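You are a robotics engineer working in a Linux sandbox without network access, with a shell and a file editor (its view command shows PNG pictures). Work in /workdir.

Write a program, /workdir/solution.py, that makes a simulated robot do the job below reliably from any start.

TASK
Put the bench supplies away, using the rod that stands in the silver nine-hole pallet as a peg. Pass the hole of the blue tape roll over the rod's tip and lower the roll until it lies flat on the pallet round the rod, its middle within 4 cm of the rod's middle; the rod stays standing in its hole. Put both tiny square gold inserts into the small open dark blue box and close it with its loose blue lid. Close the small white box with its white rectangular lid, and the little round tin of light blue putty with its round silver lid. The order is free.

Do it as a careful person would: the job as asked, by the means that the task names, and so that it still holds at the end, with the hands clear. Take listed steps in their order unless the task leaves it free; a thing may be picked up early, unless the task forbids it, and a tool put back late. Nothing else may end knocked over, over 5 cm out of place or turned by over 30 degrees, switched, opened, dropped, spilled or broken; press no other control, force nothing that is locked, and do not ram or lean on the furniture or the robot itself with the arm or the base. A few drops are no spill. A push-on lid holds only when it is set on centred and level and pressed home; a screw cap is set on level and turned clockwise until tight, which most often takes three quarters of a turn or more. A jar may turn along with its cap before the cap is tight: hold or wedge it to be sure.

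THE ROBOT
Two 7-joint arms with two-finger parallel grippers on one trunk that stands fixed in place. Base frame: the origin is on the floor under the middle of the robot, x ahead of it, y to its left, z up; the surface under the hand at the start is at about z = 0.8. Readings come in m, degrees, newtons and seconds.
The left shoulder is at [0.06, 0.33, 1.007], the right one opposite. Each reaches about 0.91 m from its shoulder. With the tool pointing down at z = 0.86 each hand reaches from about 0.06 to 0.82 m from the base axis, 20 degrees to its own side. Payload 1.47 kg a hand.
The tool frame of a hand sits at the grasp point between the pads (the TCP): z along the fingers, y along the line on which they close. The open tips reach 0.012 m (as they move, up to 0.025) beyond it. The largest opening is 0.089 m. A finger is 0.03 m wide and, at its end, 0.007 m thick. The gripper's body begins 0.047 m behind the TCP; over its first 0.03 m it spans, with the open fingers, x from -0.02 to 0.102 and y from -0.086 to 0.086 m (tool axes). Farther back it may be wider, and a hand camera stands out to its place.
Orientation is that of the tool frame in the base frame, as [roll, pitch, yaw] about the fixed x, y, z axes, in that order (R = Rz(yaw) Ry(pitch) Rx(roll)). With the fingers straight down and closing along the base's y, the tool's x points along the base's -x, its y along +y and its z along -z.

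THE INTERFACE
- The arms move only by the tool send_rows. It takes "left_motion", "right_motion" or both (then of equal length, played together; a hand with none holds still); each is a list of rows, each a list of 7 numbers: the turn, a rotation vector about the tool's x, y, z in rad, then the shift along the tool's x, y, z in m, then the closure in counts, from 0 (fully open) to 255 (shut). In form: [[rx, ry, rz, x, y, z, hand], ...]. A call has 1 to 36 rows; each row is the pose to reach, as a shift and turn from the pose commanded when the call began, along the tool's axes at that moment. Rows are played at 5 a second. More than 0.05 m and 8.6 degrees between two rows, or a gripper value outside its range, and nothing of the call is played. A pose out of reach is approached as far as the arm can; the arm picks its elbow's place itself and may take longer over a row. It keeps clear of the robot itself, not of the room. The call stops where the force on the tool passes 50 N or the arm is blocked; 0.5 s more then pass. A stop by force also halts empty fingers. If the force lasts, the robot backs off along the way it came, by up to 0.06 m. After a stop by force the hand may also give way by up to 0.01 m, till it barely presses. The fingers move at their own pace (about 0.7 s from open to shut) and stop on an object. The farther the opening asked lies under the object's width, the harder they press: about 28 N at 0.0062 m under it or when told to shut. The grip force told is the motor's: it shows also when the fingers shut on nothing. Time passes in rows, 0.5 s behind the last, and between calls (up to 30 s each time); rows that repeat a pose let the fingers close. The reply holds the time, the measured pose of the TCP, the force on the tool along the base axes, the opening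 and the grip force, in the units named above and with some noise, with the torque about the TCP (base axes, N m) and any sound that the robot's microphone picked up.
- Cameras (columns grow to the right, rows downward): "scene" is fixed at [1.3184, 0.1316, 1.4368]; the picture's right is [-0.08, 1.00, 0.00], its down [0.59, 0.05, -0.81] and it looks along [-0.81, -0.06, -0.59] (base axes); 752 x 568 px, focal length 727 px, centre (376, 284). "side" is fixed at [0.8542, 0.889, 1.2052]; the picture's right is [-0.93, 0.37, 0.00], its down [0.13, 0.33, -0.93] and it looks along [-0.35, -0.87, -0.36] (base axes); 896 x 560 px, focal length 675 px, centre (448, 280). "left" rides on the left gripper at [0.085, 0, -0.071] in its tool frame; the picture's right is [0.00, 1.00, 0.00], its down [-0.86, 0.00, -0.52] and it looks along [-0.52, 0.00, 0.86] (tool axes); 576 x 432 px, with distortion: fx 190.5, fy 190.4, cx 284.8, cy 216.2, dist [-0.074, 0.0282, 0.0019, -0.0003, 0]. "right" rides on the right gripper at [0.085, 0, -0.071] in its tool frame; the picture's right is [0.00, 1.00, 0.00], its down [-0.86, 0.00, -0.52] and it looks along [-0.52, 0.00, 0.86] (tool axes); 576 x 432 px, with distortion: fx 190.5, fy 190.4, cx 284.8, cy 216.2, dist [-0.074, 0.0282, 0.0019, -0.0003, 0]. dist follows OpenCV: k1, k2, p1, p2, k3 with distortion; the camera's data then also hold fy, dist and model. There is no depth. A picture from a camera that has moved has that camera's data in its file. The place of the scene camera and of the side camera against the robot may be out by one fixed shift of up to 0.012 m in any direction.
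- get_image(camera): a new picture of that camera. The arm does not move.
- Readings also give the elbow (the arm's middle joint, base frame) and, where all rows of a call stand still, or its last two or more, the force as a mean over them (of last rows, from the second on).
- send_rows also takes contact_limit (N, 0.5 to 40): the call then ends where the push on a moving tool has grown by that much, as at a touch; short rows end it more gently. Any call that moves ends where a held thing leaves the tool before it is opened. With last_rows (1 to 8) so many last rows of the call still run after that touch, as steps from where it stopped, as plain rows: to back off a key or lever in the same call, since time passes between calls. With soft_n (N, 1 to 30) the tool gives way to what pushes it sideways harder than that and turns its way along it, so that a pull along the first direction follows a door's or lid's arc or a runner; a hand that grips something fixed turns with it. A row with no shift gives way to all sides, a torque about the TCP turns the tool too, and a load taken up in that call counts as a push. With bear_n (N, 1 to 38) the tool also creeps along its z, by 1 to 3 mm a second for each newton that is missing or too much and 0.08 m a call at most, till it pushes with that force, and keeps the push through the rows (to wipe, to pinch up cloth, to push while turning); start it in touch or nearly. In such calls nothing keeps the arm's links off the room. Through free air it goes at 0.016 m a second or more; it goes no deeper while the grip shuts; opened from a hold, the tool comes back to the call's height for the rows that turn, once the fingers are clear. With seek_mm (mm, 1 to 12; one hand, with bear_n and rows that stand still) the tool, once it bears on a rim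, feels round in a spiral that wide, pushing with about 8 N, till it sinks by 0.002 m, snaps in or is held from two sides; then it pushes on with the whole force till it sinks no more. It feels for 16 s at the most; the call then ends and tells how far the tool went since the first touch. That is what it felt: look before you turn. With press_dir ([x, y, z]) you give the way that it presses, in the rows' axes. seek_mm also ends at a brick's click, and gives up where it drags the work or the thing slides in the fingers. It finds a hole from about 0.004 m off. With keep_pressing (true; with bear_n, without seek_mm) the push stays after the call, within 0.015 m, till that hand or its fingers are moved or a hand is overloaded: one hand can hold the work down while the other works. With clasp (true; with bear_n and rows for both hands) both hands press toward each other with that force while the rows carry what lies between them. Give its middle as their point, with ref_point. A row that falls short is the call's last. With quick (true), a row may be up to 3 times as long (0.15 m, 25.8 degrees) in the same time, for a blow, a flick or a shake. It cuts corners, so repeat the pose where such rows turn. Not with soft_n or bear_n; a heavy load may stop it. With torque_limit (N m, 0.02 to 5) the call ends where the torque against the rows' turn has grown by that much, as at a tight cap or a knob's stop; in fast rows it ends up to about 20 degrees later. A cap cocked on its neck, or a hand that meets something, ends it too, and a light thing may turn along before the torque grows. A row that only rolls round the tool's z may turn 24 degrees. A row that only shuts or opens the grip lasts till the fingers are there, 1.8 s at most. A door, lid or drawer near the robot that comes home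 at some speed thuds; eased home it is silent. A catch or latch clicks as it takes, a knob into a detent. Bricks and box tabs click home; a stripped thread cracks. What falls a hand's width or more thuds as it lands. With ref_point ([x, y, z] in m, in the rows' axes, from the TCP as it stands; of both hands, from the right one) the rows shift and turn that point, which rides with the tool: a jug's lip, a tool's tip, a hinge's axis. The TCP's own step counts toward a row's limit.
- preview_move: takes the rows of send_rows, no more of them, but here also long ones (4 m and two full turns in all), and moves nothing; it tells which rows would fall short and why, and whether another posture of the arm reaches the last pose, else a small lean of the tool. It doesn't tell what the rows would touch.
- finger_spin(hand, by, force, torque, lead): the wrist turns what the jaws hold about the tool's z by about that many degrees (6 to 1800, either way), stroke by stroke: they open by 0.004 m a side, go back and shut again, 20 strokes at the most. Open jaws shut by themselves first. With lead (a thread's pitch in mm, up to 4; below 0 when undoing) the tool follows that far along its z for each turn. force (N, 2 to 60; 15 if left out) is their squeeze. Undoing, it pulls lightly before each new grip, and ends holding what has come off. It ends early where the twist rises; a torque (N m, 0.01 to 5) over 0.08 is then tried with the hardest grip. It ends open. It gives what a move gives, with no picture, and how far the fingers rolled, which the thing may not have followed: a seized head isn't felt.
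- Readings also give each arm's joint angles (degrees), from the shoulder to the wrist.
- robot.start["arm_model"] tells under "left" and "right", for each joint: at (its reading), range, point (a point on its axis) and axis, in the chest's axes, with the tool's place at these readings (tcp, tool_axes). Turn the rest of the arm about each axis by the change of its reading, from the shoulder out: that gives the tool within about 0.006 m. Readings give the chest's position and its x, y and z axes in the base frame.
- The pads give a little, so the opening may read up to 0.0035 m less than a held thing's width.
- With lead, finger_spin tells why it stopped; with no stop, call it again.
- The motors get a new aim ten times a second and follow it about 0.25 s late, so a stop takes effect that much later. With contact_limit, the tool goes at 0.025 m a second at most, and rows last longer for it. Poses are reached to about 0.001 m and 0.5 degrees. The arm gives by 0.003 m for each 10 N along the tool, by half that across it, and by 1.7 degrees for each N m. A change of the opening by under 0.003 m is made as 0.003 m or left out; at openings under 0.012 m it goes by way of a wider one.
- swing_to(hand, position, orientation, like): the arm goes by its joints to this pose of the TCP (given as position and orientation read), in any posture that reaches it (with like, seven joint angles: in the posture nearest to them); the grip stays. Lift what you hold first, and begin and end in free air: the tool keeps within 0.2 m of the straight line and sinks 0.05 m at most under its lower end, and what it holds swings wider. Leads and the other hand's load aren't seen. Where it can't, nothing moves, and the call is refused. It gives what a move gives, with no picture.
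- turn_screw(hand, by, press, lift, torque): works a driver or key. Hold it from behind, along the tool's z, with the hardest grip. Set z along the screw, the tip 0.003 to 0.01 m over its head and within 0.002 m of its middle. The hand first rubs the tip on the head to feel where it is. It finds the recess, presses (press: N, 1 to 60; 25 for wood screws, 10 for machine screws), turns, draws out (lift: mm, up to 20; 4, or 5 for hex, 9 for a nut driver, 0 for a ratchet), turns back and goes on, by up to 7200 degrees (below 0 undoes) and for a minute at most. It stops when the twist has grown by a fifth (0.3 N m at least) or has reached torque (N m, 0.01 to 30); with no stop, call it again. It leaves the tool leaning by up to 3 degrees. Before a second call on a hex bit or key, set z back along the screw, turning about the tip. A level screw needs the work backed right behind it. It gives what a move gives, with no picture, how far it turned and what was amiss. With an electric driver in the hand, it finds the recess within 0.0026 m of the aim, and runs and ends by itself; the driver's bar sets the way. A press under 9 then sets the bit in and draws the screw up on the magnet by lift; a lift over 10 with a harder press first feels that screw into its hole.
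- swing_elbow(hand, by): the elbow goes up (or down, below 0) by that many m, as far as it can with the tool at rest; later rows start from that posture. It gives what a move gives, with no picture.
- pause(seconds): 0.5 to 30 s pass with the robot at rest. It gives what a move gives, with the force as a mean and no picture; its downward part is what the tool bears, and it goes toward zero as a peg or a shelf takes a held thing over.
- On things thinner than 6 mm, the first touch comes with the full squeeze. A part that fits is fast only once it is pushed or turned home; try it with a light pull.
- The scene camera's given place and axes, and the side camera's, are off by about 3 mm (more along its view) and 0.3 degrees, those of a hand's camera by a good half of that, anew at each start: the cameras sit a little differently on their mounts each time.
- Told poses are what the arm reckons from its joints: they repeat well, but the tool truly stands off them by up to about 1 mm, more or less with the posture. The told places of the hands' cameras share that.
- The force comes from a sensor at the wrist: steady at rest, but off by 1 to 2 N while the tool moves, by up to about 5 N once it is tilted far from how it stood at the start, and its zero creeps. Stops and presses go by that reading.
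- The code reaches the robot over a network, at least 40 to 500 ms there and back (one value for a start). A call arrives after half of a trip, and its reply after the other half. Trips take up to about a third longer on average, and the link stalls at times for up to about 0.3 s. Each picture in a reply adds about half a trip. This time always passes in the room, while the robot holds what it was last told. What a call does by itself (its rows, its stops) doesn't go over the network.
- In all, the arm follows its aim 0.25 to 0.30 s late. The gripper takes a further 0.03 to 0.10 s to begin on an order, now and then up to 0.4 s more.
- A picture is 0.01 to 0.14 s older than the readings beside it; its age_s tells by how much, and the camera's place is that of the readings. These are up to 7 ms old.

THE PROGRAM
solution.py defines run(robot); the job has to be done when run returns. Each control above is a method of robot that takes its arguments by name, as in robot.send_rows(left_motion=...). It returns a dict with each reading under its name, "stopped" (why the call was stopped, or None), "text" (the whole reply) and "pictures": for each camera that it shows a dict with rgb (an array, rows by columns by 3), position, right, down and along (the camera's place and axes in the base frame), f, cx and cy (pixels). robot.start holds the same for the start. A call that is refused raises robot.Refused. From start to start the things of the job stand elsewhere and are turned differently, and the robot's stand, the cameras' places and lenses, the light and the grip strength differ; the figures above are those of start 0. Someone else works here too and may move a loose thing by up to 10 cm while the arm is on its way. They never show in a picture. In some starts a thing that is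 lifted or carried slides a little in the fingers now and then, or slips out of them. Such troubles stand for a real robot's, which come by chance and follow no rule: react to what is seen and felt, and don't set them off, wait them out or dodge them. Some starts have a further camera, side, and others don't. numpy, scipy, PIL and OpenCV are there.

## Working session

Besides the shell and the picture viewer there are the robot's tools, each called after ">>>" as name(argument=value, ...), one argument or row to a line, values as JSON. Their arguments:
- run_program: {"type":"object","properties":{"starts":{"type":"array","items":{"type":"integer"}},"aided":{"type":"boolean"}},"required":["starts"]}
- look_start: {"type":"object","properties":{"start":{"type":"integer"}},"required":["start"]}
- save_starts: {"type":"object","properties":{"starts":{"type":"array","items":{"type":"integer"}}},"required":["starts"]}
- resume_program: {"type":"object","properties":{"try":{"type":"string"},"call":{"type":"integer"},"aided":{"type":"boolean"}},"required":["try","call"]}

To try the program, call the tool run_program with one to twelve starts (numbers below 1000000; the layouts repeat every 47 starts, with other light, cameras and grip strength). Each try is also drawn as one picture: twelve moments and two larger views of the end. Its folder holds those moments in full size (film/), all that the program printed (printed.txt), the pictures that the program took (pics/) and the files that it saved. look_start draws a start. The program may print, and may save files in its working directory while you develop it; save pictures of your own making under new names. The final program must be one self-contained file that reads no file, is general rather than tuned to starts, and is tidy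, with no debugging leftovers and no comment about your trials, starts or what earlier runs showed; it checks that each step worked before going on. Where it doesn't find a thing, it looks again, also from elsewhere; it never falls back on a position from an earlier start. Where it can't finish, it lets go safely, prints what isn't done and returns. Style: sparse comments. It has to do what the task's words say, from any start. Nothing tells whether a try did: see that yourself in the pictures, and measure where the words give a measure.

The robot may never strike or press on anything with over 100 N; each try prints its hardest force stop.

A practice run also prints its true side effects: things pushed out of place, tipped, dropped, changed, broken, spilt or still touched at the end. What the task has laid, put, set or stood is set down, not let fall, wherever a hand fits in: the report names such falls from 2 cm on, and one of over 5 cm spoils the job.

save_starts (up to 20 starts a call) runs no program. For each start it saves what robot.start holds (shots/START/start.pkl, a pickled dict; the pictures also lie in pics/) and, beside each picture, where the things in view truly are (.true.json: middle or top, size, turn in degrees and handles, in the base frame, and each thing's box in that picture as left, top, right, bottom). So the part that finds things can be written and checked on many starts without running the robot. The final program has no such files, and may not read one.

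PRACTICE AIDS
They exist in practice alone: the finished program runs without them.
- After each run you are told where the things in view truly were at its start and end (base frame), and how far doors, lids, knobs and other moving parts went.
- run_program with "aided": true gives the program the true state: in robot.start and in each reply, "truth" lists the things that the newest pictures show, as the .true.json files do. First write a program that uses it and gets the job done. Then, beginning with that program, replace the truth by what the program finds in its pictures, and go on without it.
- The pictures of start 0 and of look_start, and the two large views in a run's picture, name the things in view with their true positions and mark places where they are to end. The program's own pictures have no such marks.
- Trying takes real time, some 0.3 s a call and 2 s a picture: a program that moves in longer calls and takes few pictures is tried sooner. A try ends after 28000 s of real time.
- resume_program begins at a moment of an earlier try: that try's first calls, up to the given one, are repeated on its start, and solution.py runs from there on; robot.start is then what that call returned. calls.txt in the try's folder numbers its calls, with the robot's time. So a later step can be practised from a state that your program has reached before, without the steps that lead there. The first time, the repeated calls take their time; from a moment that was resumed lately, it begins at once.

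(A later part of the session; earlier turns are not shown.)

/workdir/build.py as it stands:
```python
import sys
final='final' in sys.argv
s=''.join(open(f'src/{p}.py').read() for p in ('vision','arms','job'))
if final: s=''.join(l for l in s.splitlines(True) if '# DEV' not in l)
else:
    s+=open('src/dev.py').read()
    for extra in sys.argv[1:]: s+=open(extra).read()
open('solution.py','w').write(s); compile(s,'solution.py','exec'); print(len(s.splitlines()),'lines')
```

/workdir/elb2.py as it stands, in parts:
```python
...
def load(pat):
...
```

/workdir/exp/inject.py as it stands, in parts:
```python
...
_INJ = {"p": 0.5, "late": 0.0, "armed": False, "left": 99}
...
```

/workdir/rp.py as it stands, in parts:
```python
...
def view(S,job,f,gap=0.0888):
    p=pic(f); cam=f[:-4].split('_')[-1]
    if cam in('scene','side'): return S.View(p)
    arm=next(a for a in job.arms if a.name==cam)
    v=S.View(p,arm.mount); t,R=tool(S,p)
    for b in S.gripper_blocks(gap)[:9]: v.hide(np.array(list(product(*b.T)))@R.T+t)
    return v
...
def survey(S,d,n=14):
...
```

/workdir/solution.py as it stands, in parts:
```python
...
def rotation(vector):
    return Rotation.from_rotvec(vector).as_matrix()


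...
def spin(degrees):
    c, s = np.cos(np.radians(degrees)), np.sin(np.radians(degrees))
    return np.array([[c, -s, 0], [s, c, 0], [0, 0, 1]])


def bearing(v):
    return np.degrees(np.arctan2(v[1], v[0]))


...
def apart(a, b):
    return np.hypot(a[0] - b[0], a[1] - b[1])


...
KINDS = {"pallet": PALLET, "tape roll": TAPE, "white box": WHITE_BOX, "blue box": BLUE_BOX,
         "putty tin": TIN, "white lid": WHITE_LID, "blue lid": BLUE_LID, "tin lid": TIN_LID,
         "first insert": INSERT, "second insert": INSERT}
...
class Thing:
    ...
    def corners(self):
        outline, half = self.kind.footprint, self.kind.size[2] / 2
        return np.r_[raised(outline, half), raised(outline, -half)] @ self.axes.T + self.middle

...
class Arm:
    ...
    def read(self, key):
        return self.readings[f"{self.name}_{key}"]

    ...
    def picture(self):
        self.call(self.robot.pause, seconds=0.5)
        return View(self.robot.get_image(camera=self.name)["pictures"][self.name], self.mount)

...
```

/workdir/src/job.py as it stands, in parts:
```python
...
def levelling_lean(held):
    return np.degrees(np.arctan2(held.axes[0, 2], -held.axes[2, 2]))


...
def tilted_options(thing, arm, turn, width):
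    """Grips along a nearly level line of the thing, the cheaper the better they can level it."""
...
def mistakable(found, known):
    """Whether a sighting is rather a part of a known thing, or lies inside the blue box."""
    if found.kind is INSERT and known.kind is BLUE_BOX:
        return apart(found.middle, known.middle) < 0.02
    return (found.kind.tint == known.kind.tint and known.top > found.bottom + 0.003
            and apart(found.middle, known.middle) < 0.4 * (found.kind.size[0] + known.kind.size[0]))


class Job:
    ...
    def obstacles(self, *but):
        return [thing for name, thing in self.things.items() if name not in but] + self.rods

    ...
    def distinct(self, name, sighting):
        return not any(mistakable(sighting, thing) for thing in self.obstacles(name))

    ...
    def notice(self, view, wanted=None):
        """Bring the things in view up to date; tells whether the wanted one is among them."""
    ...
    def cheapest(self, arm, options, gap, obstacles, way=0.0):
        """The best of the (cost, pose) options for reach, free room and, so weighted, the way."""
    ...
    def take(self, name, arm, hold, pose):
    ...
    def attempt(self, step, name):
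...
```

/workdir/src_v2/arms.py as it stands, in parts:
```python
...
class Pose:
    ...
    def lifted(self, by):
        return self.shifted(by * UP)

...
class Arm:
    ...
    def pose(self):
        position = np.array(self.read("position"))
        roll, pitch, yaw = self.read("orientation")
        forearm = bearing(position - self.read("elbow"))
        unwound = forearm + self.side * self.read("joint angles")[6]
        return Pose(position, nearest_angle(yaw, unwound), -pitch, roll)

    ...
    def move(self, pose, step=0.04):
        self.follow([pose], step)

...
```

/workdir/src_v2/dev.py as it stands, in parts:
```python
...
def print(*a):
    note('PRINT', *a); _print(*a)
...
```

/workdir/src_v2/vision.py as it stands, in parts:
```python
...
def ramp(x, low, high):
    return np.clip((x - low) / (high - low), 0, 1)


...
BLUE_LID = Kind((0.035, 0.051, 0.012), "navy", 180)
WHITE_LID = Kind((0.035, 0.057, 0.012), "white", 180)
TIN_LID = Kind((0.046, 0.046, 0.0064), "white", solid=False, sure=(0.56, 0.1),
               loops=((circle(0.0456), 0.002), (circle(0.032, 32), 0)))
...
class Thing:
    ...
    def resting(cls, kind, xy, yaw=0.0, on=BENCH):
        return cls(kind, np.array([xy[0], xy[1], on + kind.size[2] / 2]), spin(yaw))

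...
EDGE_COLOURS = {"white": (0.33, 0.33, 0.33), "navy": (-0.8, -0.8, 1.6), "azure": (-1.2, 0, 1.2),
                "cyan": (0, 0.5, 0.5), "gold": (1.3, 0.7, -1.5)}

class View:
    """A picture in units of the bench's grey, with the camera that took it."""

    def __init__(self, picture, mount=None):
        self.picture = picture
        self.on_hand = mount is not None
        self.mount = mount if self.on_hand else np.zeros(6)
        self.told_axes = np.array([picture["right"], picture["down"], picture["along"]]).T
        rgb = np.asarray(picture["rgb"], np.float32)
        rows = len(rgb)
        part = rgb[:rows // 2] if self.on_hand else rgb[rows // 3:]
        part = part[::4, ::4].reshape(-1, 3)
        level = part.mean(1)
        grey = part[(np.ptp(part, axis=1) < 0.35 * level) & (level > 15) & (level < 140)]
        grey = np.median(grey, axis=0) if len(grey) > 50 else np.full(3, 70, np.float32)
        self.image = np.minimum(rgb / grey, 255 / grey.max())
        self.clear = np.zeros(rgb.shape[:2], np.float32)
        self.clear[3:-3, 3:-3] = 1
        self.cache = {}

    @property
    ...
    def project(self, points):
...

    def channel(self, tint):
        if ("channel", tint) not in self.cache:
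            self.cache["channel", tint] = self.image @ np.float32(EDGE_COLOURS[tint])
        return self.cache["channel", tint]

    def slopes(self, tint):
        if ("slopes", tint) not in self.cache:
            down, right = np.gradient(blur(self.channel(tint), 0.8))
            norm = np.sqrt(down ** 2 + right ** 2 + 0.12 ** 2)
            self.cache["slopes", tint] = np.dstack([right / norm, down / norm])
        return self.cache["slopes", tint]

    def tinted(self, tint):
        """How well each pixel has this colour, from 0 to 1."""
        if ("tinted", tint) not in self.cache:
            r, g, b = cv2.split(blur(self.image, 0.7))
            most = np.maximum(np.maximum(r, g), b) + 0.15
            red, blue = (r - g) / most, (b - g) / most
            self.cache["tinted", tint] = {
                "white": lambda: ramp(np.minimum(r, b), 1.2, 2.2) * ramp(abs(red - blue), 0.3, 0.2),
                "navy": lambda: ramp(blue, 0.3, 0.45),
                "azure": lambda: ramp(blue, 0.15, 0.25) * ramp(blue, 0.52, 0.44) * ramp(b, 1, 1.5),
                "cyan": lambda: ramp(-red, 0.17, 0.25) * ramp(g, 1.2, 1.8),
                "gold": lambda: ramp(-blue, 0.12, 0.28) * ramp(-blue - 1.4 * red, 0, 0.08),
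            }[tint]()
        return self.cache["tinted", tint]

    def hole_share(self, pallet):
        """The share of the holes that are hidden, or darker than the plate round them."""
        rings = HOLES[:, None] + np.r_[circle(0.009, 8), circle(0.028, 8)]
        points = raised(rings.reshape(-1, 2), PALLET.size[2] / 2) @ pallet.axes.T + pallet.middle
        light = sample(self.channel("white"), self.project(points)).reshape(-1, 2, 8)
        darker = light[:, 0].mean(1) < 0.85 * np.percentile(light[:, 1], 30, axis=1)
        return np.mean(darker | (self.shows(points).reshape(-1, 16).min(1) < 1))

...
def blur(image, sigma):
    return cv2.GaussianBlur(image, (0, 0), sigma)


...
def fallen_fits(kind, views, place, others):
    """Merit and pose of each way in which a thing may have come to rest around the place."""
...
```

```bash
cd /workdir
python3 - <<'EOF'
import re
p='src/vision.py'; s=open(p).read()
a=s.index('    def channel(self, tint):'); b=s.index('    def hole_share(self')
s=s[:a]+'''    @layer
    def channel(self, tint):
        return self.image @ np.float32(EDGE_COLOURS[tint])

    @layer
    def slopes(self, tint):
        down, right = np.gradient(blur(self.channel(tint), 0.8))
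        norm = np.sqrt(down ** 2 + right ** 2 + 0.12 ** 2)
        return np.dstack([right / norm, down / norm])

    @layer
    def tinted(self, tint):
        """How well each pixel has this colour, from 0 to 1."""
        r, g, b = cv2.split(blur(self.image, 0.7))
        most = np.maximum(np.maximum(r, g), b) + 0.15
        red, blue = (r - g) / most, (b - g) / most
        return {
            "white": lambda: ramp(np.minimum(r, b), 1.2, 2.2) * ramp(abs(red - blue), 0.3, 0.2),
            "navy": lambda: ramp(blue, 0.3, 0.45),
            "azure": lambda: ramp(blue, 0.15, 0.25) * ramp(blue, 0.52, 0.44) * ramp(b, 1, 1.5),
            "cyan": lambda: ramp(-red, 0.17, 0.25) * ramp(g, 1.2, 1.8),
            "gold": lambda: ramp(-blue, 0.12, 0.28) * ramp(-blue - 1.4 * red, 0, 0.08),
        }[tint]()

'''+s[b:]
s=s.replace('''class View:
''','''def layer(method):
    """To save memory, a view keeps each layer for the latest tint only."""
    def kept(view, tint):
        if view.layers.get(method, (None,))[0] != tint:
            view.layers[method] = tint, method(view, tint)
        return view.layers[method][1]
    return kept


class View:
''')
s=s.replace('''        rgb = np.asarray(picture["rgb"], np.float32)
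        rows = len(rgb)
        part = rgb[:rows // 2] if self.on_hand else rgb[rows // 3:]
        part = part[::4, ::4].reshape(-1, 3)
''','''        self.rgb = np.ascontiguousarray(picture["rgb"], np.uint8)
        rows = len(self.rgb)
        part = self.rgb[:rows // 2] if self.on_hand else self.rgb[rows // 3:]
        part = np.float32(part[::4, ::4].reshape(-1, 3))
''')
s=s.replace('''        self.image = np.minimum(rgb / grey, 255 / grey.max())
        self.clear = np.zeros(rgb.shape[:2], np.float32)
        self.clear[3:-3, 3:-3] = 1
        self.cache = {}
''','''        self.scale = np.float32(np.minimum(np.arange(256)[:, None, None] / grey, 255 / grey.max()))
        self.clear = np.zeros(self.rgb.shape[:2], np.float32)
        self.clear[3:-3, 3:-3] = 1
        self.layers = {}

    @property
    def image(self):
        return cv2.LUT(self.rgb, self.scale)
''')
open(p,'w').write(s)
EOF
grep -n "cache\b\|\.image" src/*.py; python3 build.py final && cp solution.py cand.py && cp final_v2.py solution.py && python3 rp.py cand runs/038_start188 runs/038_start200
python3 - <<'EOF'
import pickle,glob
f=sorted(glob.glob('/workdir/shots/*/start.pkl'))[0]; d=pickle.load(open(f,'rb'))
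print({k:(type(v['rgb']),v['rgb'].dtype,v['rgb'].shape) for k,v in d['pictures'].items()})
EOF
```

```text
src/job.py:30:@lru_cache(maxsize=None)
src/vision.py:5:from functools import cached_property, lru_cache, partial
src/vision.py:198:@lru_cache(maxsize=None)
src/vision.py:313:        return self.image @ np.float32(EDGE_COLOURS[tint])
src/vision.py:324:        r, g, b = cv2.split(blur(self.image, 0.7))
src/vision.py:576:    red, _, blue = sample(blur(view.image, 1.2), pixels).T
1672 lines
base MB 81.140625
runs/038_start188 missing [] rod (np.float64(76.30032046336564), array([ 0.042, -0.042])) cpu 28.9 peak MB 262.34765625
runs/038_start200 missing [] rod (np.float64(59.12645530777219), array([0.042, 0.042])) cpu 23.9 peak MB 267.8828125
{'scene': (<class 'numpy.ndarray'>, dtype('uint8'), (568, 752, 3)), 'right': (<class 'numpy.ndarray'>, dtype('uint8'), (432, 576, 3)), 'left': (<class 'numpy.ndarray'>, dtype('uint8'), (432, 576, 3)), 'side': (<class 'numpy.ndarray'>, dtype('uint8'), (560, 896, 3))}
```

```bash
cd /workdir && awk '$2>255 && $2<345' runs/038_start189/calls.txt | tr '\n' ';' | sed 's/ s / /g'; echo; python3 - <<'EOF'
import glob,json
fs=[f for f in sorted(glob.glob('/workdir/runs/038_start189/pics/*.json')) if '/000_' not in f]
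calls=[l.split() for l in open('/workdir/runs/038_start189/calls.txt') if 'get_image' in l]
print(len(fs),len(calls))
for f,c in list(zip(fs,calls))[30:56]: print(f[-16:],c[:2],json.load(open(f))['position'])
EOF
```

```text
125 256.5 send_rows;126 257.8 pause;127 258.1 get_image;128 260.3 send_rows;129 261.8 send_rows;130 263.5 send_rows;131 267.8 send_rows;132 269.1 pause;133 269.4 get_image;134 270.8 send_rows;135 273.6 send_rows;136 275.0 pause;137 275.7 get_image;138 277.5 send_rows;139 278.8 send_rows;140 281.3 send_rows;141 282.6 pause;142 282.9 get_image;143 286.1 send_rows;144 287.4 pause;145 287.7 get_image;146 288.9 send_rows;147 291.6 send_rows;148 293.5 pause;149 293.9 get_image;150 297.1 send_rows;151 298.6 send_rows;152 300.6 send_rows;153 303.9 send_rows;154 305.7 pause;155 307.0 send_rows;156 309.8 send_rows;157 311.1 pause;158 311.4 get_image;159 314.1 send_rows;160 315.5 pause;161 315.8 get_image;162 318.4 send_rows;163 319.7 pause;164 320.0 get_image;165 322.6 send_rows;166 323.9 pause;167 324.8 get_image;168 331.6 send_rows;169 333.6 send_rows;170 335.6 swing_to;171 335.9 get_image;172 336.4 get_image;173 339.2 send_rows;174 340.5 pause;175 340.8 get_image;176 344.0 send_rows;
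158 158
cs/152_left.json ['127', '258.1'] [0.8215, 0.3118, 0.9226]
cs/159_left.json ['133', '269.4'] [0.5439, 0.1609, 0.9864]
cs/164_left.json ['137', '275.7'] [0.557, 0.1642, 0.9616]
cs/169_left.json ['142', '282.9'] [0.4962, 0.1459, 0.9988]
cs/172_left.json ['145', '287.7'] [0.5044, 0.2978, 0.9402]
cs/177_left.json ['149', '293.9'] [0.5042, 0.2964, 0.8989]
cs/187_left.json ['158', '311.4'] [0.4378, 0.1286, 1.0387]
cs/190_left.json ['161', '315.8'] [0.5058, 0.1739, 1.0393]
cs/193_left.json ['164', '320.0'] [0.372, 0.1678, 1.0387]
cs/197_left.json ['167', '324.8'] [0.4402, 0.0494, 1.04]
s/201_scene.json ['171', '335.9'] [1.1644, -0.2265, 1.5392]
cs/202_side.json ['172', '336.4'] [1.2801, 0.2819, 1.2119]
s/205_right.json ['175', '340.8'] [0.6194, -0.0249, 1.074]
s/208_right.json ['178', '345.6'] [0.5304, 0.0358, 1.0742]
s/211_right.json ['181', '352.0'] [0.5292, 0.0361, 1.0744]
cs/217_left.json ['186', '362.6'] [0.7853, 0.0314, 1.0767]
cs/220_left.json ['189', '366.1'] [0.7679, 0.2336, 1.0741]
cs/223_left.json ['192', '370.8'] [0.7185, 0.4468, 1.0728]
cs/227_left.json ['195', '375.0'] [0.5246, 0.404, 1.074]
cs/230_left.json ['198', '379.5'] [0.5724, 0.1922, 1.0751]
cs/233_left.json ['201', '384.9'] [0.5591, 0.1783, 1.0752]
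cs/236_left.json ['204', '391.2'] [0.56, 0.1798, 1.0741]
cs/240_left.json ['207', '397.7'] [0.4744, 0.1448, 1.0393]
cs/243_left.json ['210', '402.0'] [0.5386, 0.1925, 1.0397]
cs/249_left.json ['216', '408.8'] [0.4008, 0.1788, 1.0392]
cs/252_left.json ['219', '413.0'] [0.4825, 0.0644, 1.0388]
```

```bash
cd /workdir && cat > rp2.py <<'EOF'
import sys,cv2,numpy as np,importlib,rp,time
from dataclasses import replace
S=importlib.import_module('cand')
d='runs/038_start189'
job,miss,rest=rp.survey(S,d)
for k in ('first insert','second insert','blue lid','white box','putty tin'): job.things.pop(k)
job.things['white lid']=S.Thing.resting(S.WHITE_LID,(.676,.172),-107,.834); job.things['tin lid']=S.Thing.resting(S.TIN_LID,(.512,-.078),0,.8065)
V=[rp.view(S,job,d+'/pics/%d_left.png'%k) for k in (187,190,193,197)]
for v in V:
    print(job.notice(v,'blue box'),job.things['blue box'].middle,job.things['blue box'].yaw,job.things['blue box'].match)
t=time.process_time()
fits=sorted(S.fallen_fits(S.BLUE_LID,V,np.array([.438,.129,.806]),job.obstacles()),key=lambda f:-f[0])
print('cpu',time.process_time()-t)
for m,f in fits: print(round(m,2),f.middle.round(4),f.tilt,round(f.match,2),job.distinct('blue lid',f))
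T=[]
for v in V:
    c=v.project(np.array([.482,.143,.82])); x,y=(c-45).astype(int)
    im=cv2.resize(v.rgb[y:y+90,x:x+90,::-1],None,fx=5,fy=5,interpolation=cv2.INTER_CUBIC)
    T.append(np.clip(im*1.5,0,255).astype(np.uint8))
cv2.imwrite('v/a.png',np.vstack([np.hstack(T[:2]),np.hstack(T[2:])]))
EOF
python3 rp2.py
```

```text
True [0.4966447  0.14677276 0.8235    ] 14.820167058573409 0.6784530814518889
True [0.49646962 0.14671076 0.8235    ] 15.158393037408239 0.985495550256931
True [0.4950132 0.1466084 0.8235   ] 13.7533345403763 0.967658886728043
True [0.49635707 0.14716574 0.8235    ] 14.801984017294572 0.6987358795904632
cpu 5.214071693000001
0.55 [0.4718 0.1418 0.8175] 91 0.8 False
0.55 [0.4719 0.1418 0.8174] 89 0.8 False
0.53 [0.4834 0.1442 0.8349] 6 0.78 False
0.5 [0.4754 0.1422 0.8189] 75 0.75 FalseTraceback (most recent call last):
  File "/workdir/rp2.py", line 18, in <module>
    im=cv2.resize(v.rgb[y:y+90,x:x+90,::-1],None,fx=5,fy=5,interpolation=cv2.INTER_CUBIC)
cv2.error: OpenCV(4.12.0) /io/opencv/modules/imgproc/src/resize.cpp:4208: error: (-215:Assertion failed) !ssize.empty() in function 'resize'
```

View /workdir/v/a.png

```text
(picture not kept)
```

```bash
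cd /workdir && python3 - <<'EOF'
p='src/job.py'; s=open(p).read()
old='''    return (found.kind.tint == known.kind.tint and known.top > found.bottom + 0.003
            and apart(found.middle, known.middle) < 0.4 * (found.kind.size[0] + known.kind.size[0]))
'''
new='''    toward = spin(bearing(known.middle - found.middle))[:, 0]
    width = min(np.ptp(found.corners @ toward), found.kind.size[0])
    return (found.kind.tint == known.kind.tint and known.top > found.bottom + 0.003
            and apart(found.middle, known.middle) < 0.4 * (width + known.kind.size[0]))
'''
assert old in s; open(p,'w').write(s.replace(old,new))
EOF
cat > mk.sh <<'EOF'
#!/bin/bash
cd /workdir; cp solution.py /tmp/keep.py; python3 build.py final && cp solution.py cand.py; cp /tmp/keep.py solution.py
EOF
chmod +x mk.sh; ./mk.sh
cat > rp3.py <<'EOF'
import numpy as np,cand as S,rp
from itertools import product
from dataclasses import replace
st={'chest position':np.array([0,0,1.007])}
for n,s in(('left',1),('right',-1)):
    st.update({n+'_position':[.42,.33*s,1.14],n+'_orientation':[180,0,0],n+'_elbow':np.array([0,.33*s,1.3]),n+'_joint angles':S.UPRIGHT,n+'_finger_gap':.0888})
class Rb: start=st
job=S.Job(Rb())
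def plan(name):
    thing,choices=job.things[name],[]
    around=[o for o in job.obstacles(name) if o.top>thing.bottom+.004]
    for arm,turn in product(job.arms,range(0,360,90 if thing.kind.period else 10)):
        w=thing.kind.size[turn//90%2]
        choices.append((*job.cheapest(arm,S.tilted_options(thing,arm,turn,w),w+S.RELEASE,around),arm,w))
    c,p,a,w=min(choices,key=lambda c:c[0])
    return 'none' if not p else '%.1f %s w%.0f h%.0f l%.0f lev%.0f'%(c,a.name[0],w*1000,p.heading,p.lean,S.levelling_lean(p.take(thing)))
for bx in((.497,.146),(.75,.126)):
  for tilt in (90,60,-90,-60):
    out=[]
    for side in (15,105,195,285):
        box=S.Thing.resting(S.BLUE_BOX,bx,side)
        R=S.spin(side)@S.rotation(np.radians(tilt if tilt>0 else 180-tilt if tilt>-90 else tilt)*np.array([0,1,0]))
        lid=S.Thing(S.BLUE_LID,np.zeros(3),R); u=S.spin(side)[:,0]
        lid=replace(lid,middle=np.r_[bx,S.BENCH-lid.bottom]+u*(.0155+(.004 if abs(tilt)==90 else 0)-(lid.corners@u).min()))
        job.things={'blue box':box,'blue lid':lid}
        out.append(plan('blue lid'))
    print(bx,tilt,out)
EOF
python3 rp3.py; cat exp/inject.py exp/drops.py; ls exp; cat sm.sh
```

```text
1674 lines
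(0.497, 0.146) 90 ['15.8 r w51 h15 l0 lev90', '8.6 l w51 h-75 l48 lev-42', '7.8 r w51 h15 l58 lev-32', '9.4 r w51 h105 l48 lev-42']
(0.497, 0.146) 60 ['8.7 r w51 h15 l0 lev60', '6.0 l w51 h-75 l48 lev-12', '5.3 r w51 h15 l36 lev-24', '5.6 r w51 h105 l24 lev-36']
(0.497, 0.146) -90 ['7.4 r w51 h15 l58 lev-32', '10.7 r w51 h105 l48 lev-42', '13.1 r w51 h15 l-12 lev78', '10.3 l w51 h-75 l58 lev-32']
(0.497, 0.146) -60 ['11.8 r w51 h15 l58 lev-62', '15.4 r w51 h105 l58 lev-62', '21.9 r w51 h15 l-12 lev108', '15.4 l w51 h-75 l58 lev-62']
(0.75, 0.126) 90 ['34.8 r w51 h15 l48 lev138', '9.5 l w51 h-75 l58 lev-32', '5.1 r w51 h15 l58 lev-32', '45.7 l w51 h-75 l48 lev138']
(0.75, 0.126) 60 ['23.3 r w51 h15 l48 lev108', '7.8 l w51 h-75 l58 lev-2', '3.1 r w51 h15 l48 lev-12', '34.6 l w51 h-75 l48 lev108']
(0.75, 0.126) -90 ['5.5 r w51 h15 l58 lev-32', '37.3 l w51 h-75 l36 lev126', '26.2 r w51 h15 l24 lev114', '13.6 l w51 h-75 l58 lev-32']
(0.75, 0.126) -60 ['10.2 r w51 h15 l58 lev-62', '50.1 l w51 h-75 l36 lev156', '38.1 r w51 h15 l24 lev144', '18.6 l w51 h-75 l58 lev-62']

import random
_INJ = {"p": 0.5, "late": 0.0, "armed": False, "left": 99}
_base = _Robot.__getattr__
def _inject(s, name):
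    call = _base(s, name)
    if name != 'send_rows': return call
    def send(**kw):
        key = next(k for k in kw if k.endswith('_motion')); hand = key.split('_')[0]; rows = kw[key]
        gap = _STATE["last"][hand + '_finger_gap']; shut = rows[0][6] > 254
        holding = shut and gap > 0.003 and _STATE["last"][hand + '_finger_force'] > 5
        first = holding and _INJ["armed"]
        _INJ["armed"] = shut and not holding
        if holding and 'bear_n' not in kw and _INJ["left"] > 0 and random.random() < (_INJ["p"] if first else _INJ["late"]):
            _INJ["left"] -= 1
            k = random.randrange(min(len(rows), 16)); c = float(np.interp(gap + 0.008, GAPS, CLOSURES))
            note("INJECT row", k, "of", len(rows), "first" if first else "late")
            rows = rows[:k] + [r[:6] + [c] for r in (rows + rows[-1:] * 3)[k:k + 3]]
            call(**{**kw, key: rows})
            rep = call(**{key: [[0] * 6 + [255]] * 2}); rep['stopped'] = 'left'
            return rep
        return call(**kw)
    return send
_Robot.__getattr__ = _inject
_look_around = Job.look_around
def _la(self, name, arm, place):
    try: return _look_around(self, name, arm, place)
    finally:
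        c = [t for t in _STATE["truth"].get('insert' if 'insert' in name else name, [])][:2]
        t = min(c, key=lambda t: apart(t['centre'], place))
        f = self.things.get(name)
        note("INJECT truth", name, t['centre'], 'tilt', t.get('tilt'), 'err', None if f is None else float(np.linalg.norm(f.middle - t['centre'])))
Job.look_around = _la

def _run(robot):
    job = Job(robot); _INJ["p"] = 1
    for name, step in (("white lid", job.put_lid_on), ("tin lid", job.put_lid_on), ("first insert", job.put_insert_in), ("second insert", job.put_insert_in), ("blue lid", job.put_lid_on), ("tape roll", job.put_tape_on)):
        _INJ["left"] = 2
        for _ in range(4):
            if name not in job.put_away and (name in job.things or name not in job.carried):
                job.attempt(step, name)
    print(job.put_away)
base.py
drops.py
e1.py
e2.py
e3.py
e4.py
elb.py
flip.py
hem.py
inject.py
late.py
lean.py
pos.py
retape.py
tilt.py
vision_v1.py
#!/bin/bash
# summary of the notes of a run
for d in runs/$1_start*; do echo "== $d"; grep -E "${2:->>|PRINT|moved|unseen|refit|refound|missed|press home|end cpu|MISSING|INJECT}" $d/notes.txt | grep -v -E "swing_elbow|All is put" | sed -E "s/send_rows \{'bear_n': 14, 'seek_mm': 3\}/seek/; s/gain, or is held from two sides//; s/\.0000/0/g; s/^ *([0-9]+) +[0-9.]+ +/\1 /" | cut -c1-${3:-150}; done
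```

```bash
cd /workdir && cat > exp/edge.py <<'EOF'

def _run(robot):
    job = Job(robot)
    job.area = spin(0)
    job.put_away = {"white lid", "white box", "tin lid", "putty tin", "first insert", "second insert"}
    job.things['white lid'] = Thing.resting(WHITE_LID, (.676, .172), -107, .834)
    job.things['tin lid'] = Thing.resting(TIN_LID, (.512, -.078), 0, .8065)
    job.carried["blue lid"] = Thing.resting(BLUE_LID, (.438, .129), 15, .87)
    job.arms[1].move(job.arms[1].pose.lifted(0.08))
    job.survey()
    for _ in range(6):
        if "blue lid" not in job.put_away: job.attempt(job.put_lid_on, "blue lid")
    for arm in job.arms: job.rest(arm)
    print("blue lid" in job.put_away)
EOF
python3 build.py exp/edge.py
```

```text
1783 lines
```

>>> resume_program(
  try="038_start189",
  call=155,
)

```text
start 189: the program ran to its end; ended at 516 s after 123 calls; force stops 0; side effects: none; picture: runs/039_start189/film.png
truly, at the start (base frame, m): masking tape middle [0.679, 0.055, 0.812], turned -129.0 degrees; aluminium rod pallet middle [0.432, -0.284, 0.833], turned -155.0 degrees; square carbide insert middle [0.732, 0.274, 0.802], turned -29.0 degrees; insert box middle [0.496, 0.148, 0.823], turned 17.0 degrees; square carbide insert middle [0.547, 0.108, 0.802], turned 123.0 degrees; label box middle [0.675, 0.173, 0.822], turned -107.0 degrees; putty tin middle [0.511, -0.079, 0.806], turned 80.0 degrees; insert box lid middle [0.42, 0.296, 0.806], turned 180.0 degrees; carbide rod blank middle [0.448, -0.23, 0.894], turned -155.0 degrees; label box lid middle [0.42, 0.166, 0.806], turned 180.0 degrees; putty tin lid middle [0.42, 0.036, 0.803], turned 180.0 degrees; felt oiling block middle [0.44, 0.45, 0.812], turned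 -165.0 degrees; rubber stamp middle [0.45, 0.6, 0.839], turned -100.0 degrees
truly, at the end (base frame, m): masking tape middle [0.679, 0.055, 0.812], turned -129.0 degrees; aluminium rod pallet middle [0.432, -0.284, 0.833], turned -155.0 degrees; square carbide insert middle [0.497, 0.148, 0.804], turned 15.0 degrees; insert box middle [0.495, 0.151, 0.823], turned 14.0 degrees; square carbide insert middle [0.496, 0.131, 0.808], turned -166.0 degrees; label box middle [0.676, 0.172, 0.822], turned -107.0 degrees; putty tin middle [0.512, -0.078, 0.806], turned 82.0 degrees; carbide rod blank middle [0.448, -0.23, 0.894], turned -155.0 degrees; ruby tipped master pin middle [0.43, -0.43, 0.852], turned 180.0 degrees; master pin stand middle [0.43, -0.43, 0.82], turned 180.0 degrees; felt oiling block middle [0.44, 0.45, 0.812], turned -165.0 degrees; machine hatch door middle [0.44, -0.596, 1.366], slid to 0.0 (shut 0.0, open 0.37); insert box lid middle [0.495, 0.151, 0.843], turned -166.0 degrees; rubber stamp middle [0.45, 0.6, 0.839], turned -100.0 degrees; label box lid middle [0.676, 0.172, 0.84], turned -107.0 degrees; putty tin lid middle [0.512, -0.078, 0.81], turned 155.0 degrees
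truly, parts that move: machine hatch door slides from 0 (shut) to 370 (open) mm: 0 at the start, 0 to 0 on the way, 0 at the end
True
```

```bash
cd /workdir && cp cand.py solution.py; cut -c1-190 runs/039*/notes.txt
```

```text
 36 354.4 MISSING at first blue lid
 51 378.5 refound blue lid [.4718 .1415 .8177] 90 .9991
 51 378.5    contrast .7310 .2110
 51 378.5 survey white lid 1.00[.6753 .1731]; tin lid 0.72[.5117 -.0783]; pallet 0.75[.4290 -.2862]; tape roll 0.98[.6785 .0541]; blue box 0.77[.4964 .1466]; blue lid 1.00[.4717 .1405]; rod 
 66 399.4 refound blue lid [.4713 .1417 .8171] 90 .9650
 66 399.4 grasp tilted blue lid left [.4749 .1425 .8323 13.1 -36.0] .0510 90 53.8
 70 415.1    gap .0504 mount [.0001 .0009 .0006 .0001 -.0022 .0003]
 71 416.6 set down blue lid [.4991 .0307 .8270 -34.3 54.0] -.0610
 76 429.2 elbow [.1158 .0243 .2727]
 77 430.3   >> swing_elbow {}  {'left hand out of reach, approached as far as the arm can': 'row 1'}
 80 434.0 elbow [.1178 .1140 .2478]
 81 435.8   >> swing_elbow {}  {'left hand out of reach, approached as far as the arm can': 'row 1'}
 87 442.9 elbow [.0257 .1361 .2638]
 88 444.7   >> swing_elbow {}  {'left hand out of reach, approached as far as the arm can': 'row 1'}
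 91 448.1 refound blue lid [.5099 .0234 .8060] 0 .8913
 98 470.2 touch top blue lid 20 .0002
104 482.8 grasp blue lid left [.5099 .0234 .8249 -37.4 .0000] .0510 [.0000 -.0000 .0189]
108 487.6    close 1.000 [-.0002 -.0001 -.0002] False
109 490.8    touch .0009
111 493.9    gap .0504 mount [.0001 .0009 .0006 .0001 -.0022 .0003]
114 497.7 place blue box [.4954 .1474 .8725 14.4 .0597] held [.0002 -.0003 .0195] 1.000
117 502.8 lid sunk .0001
118 508.8   >> send_rows {'bear_n': 14, 'seek_mm': 3} d bears again, or is held from two sides {'the left went': [-0.0023, 0.0031, -0.0093]}
121 512.0 DONE blue lid
123 516.1 PRINT True
123 516.1 end cpu 23.8 elbow -.3370
```

```bash
cd /workdir && cat > exp/drop1.py <<'EOF'

def _run(robot):
    job = Job(robot); _INJ["p"] = 1
    for name, step in (("white lid", job.put_lid_on), ("tin lid", job.put_lid_on), ("first insert", job.put_insert_in), ("second insert", job.put_insert_in), ("blue lid", job.put_lid_on), ("tape roll", job.put_tape_on)):
        _INJ["left"] = 1
        for _ in range(6):
            if name not in job.put_away:
                job.attempt(step, name)
    for arm in job.arms: job.rest(arm)
    print("LEFT", set(KINDS) - job.put_away - {"pallet"})
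EOF
sed -i 's/k = random.randrange(min(len(rows), 16));/k = max(random.randrange(min(len(rows), 20)) for _ in range(2));/' exp/inject.py && python3 build.py exp/inject.py exp/drop1.py
```

```text
1812 lines
```

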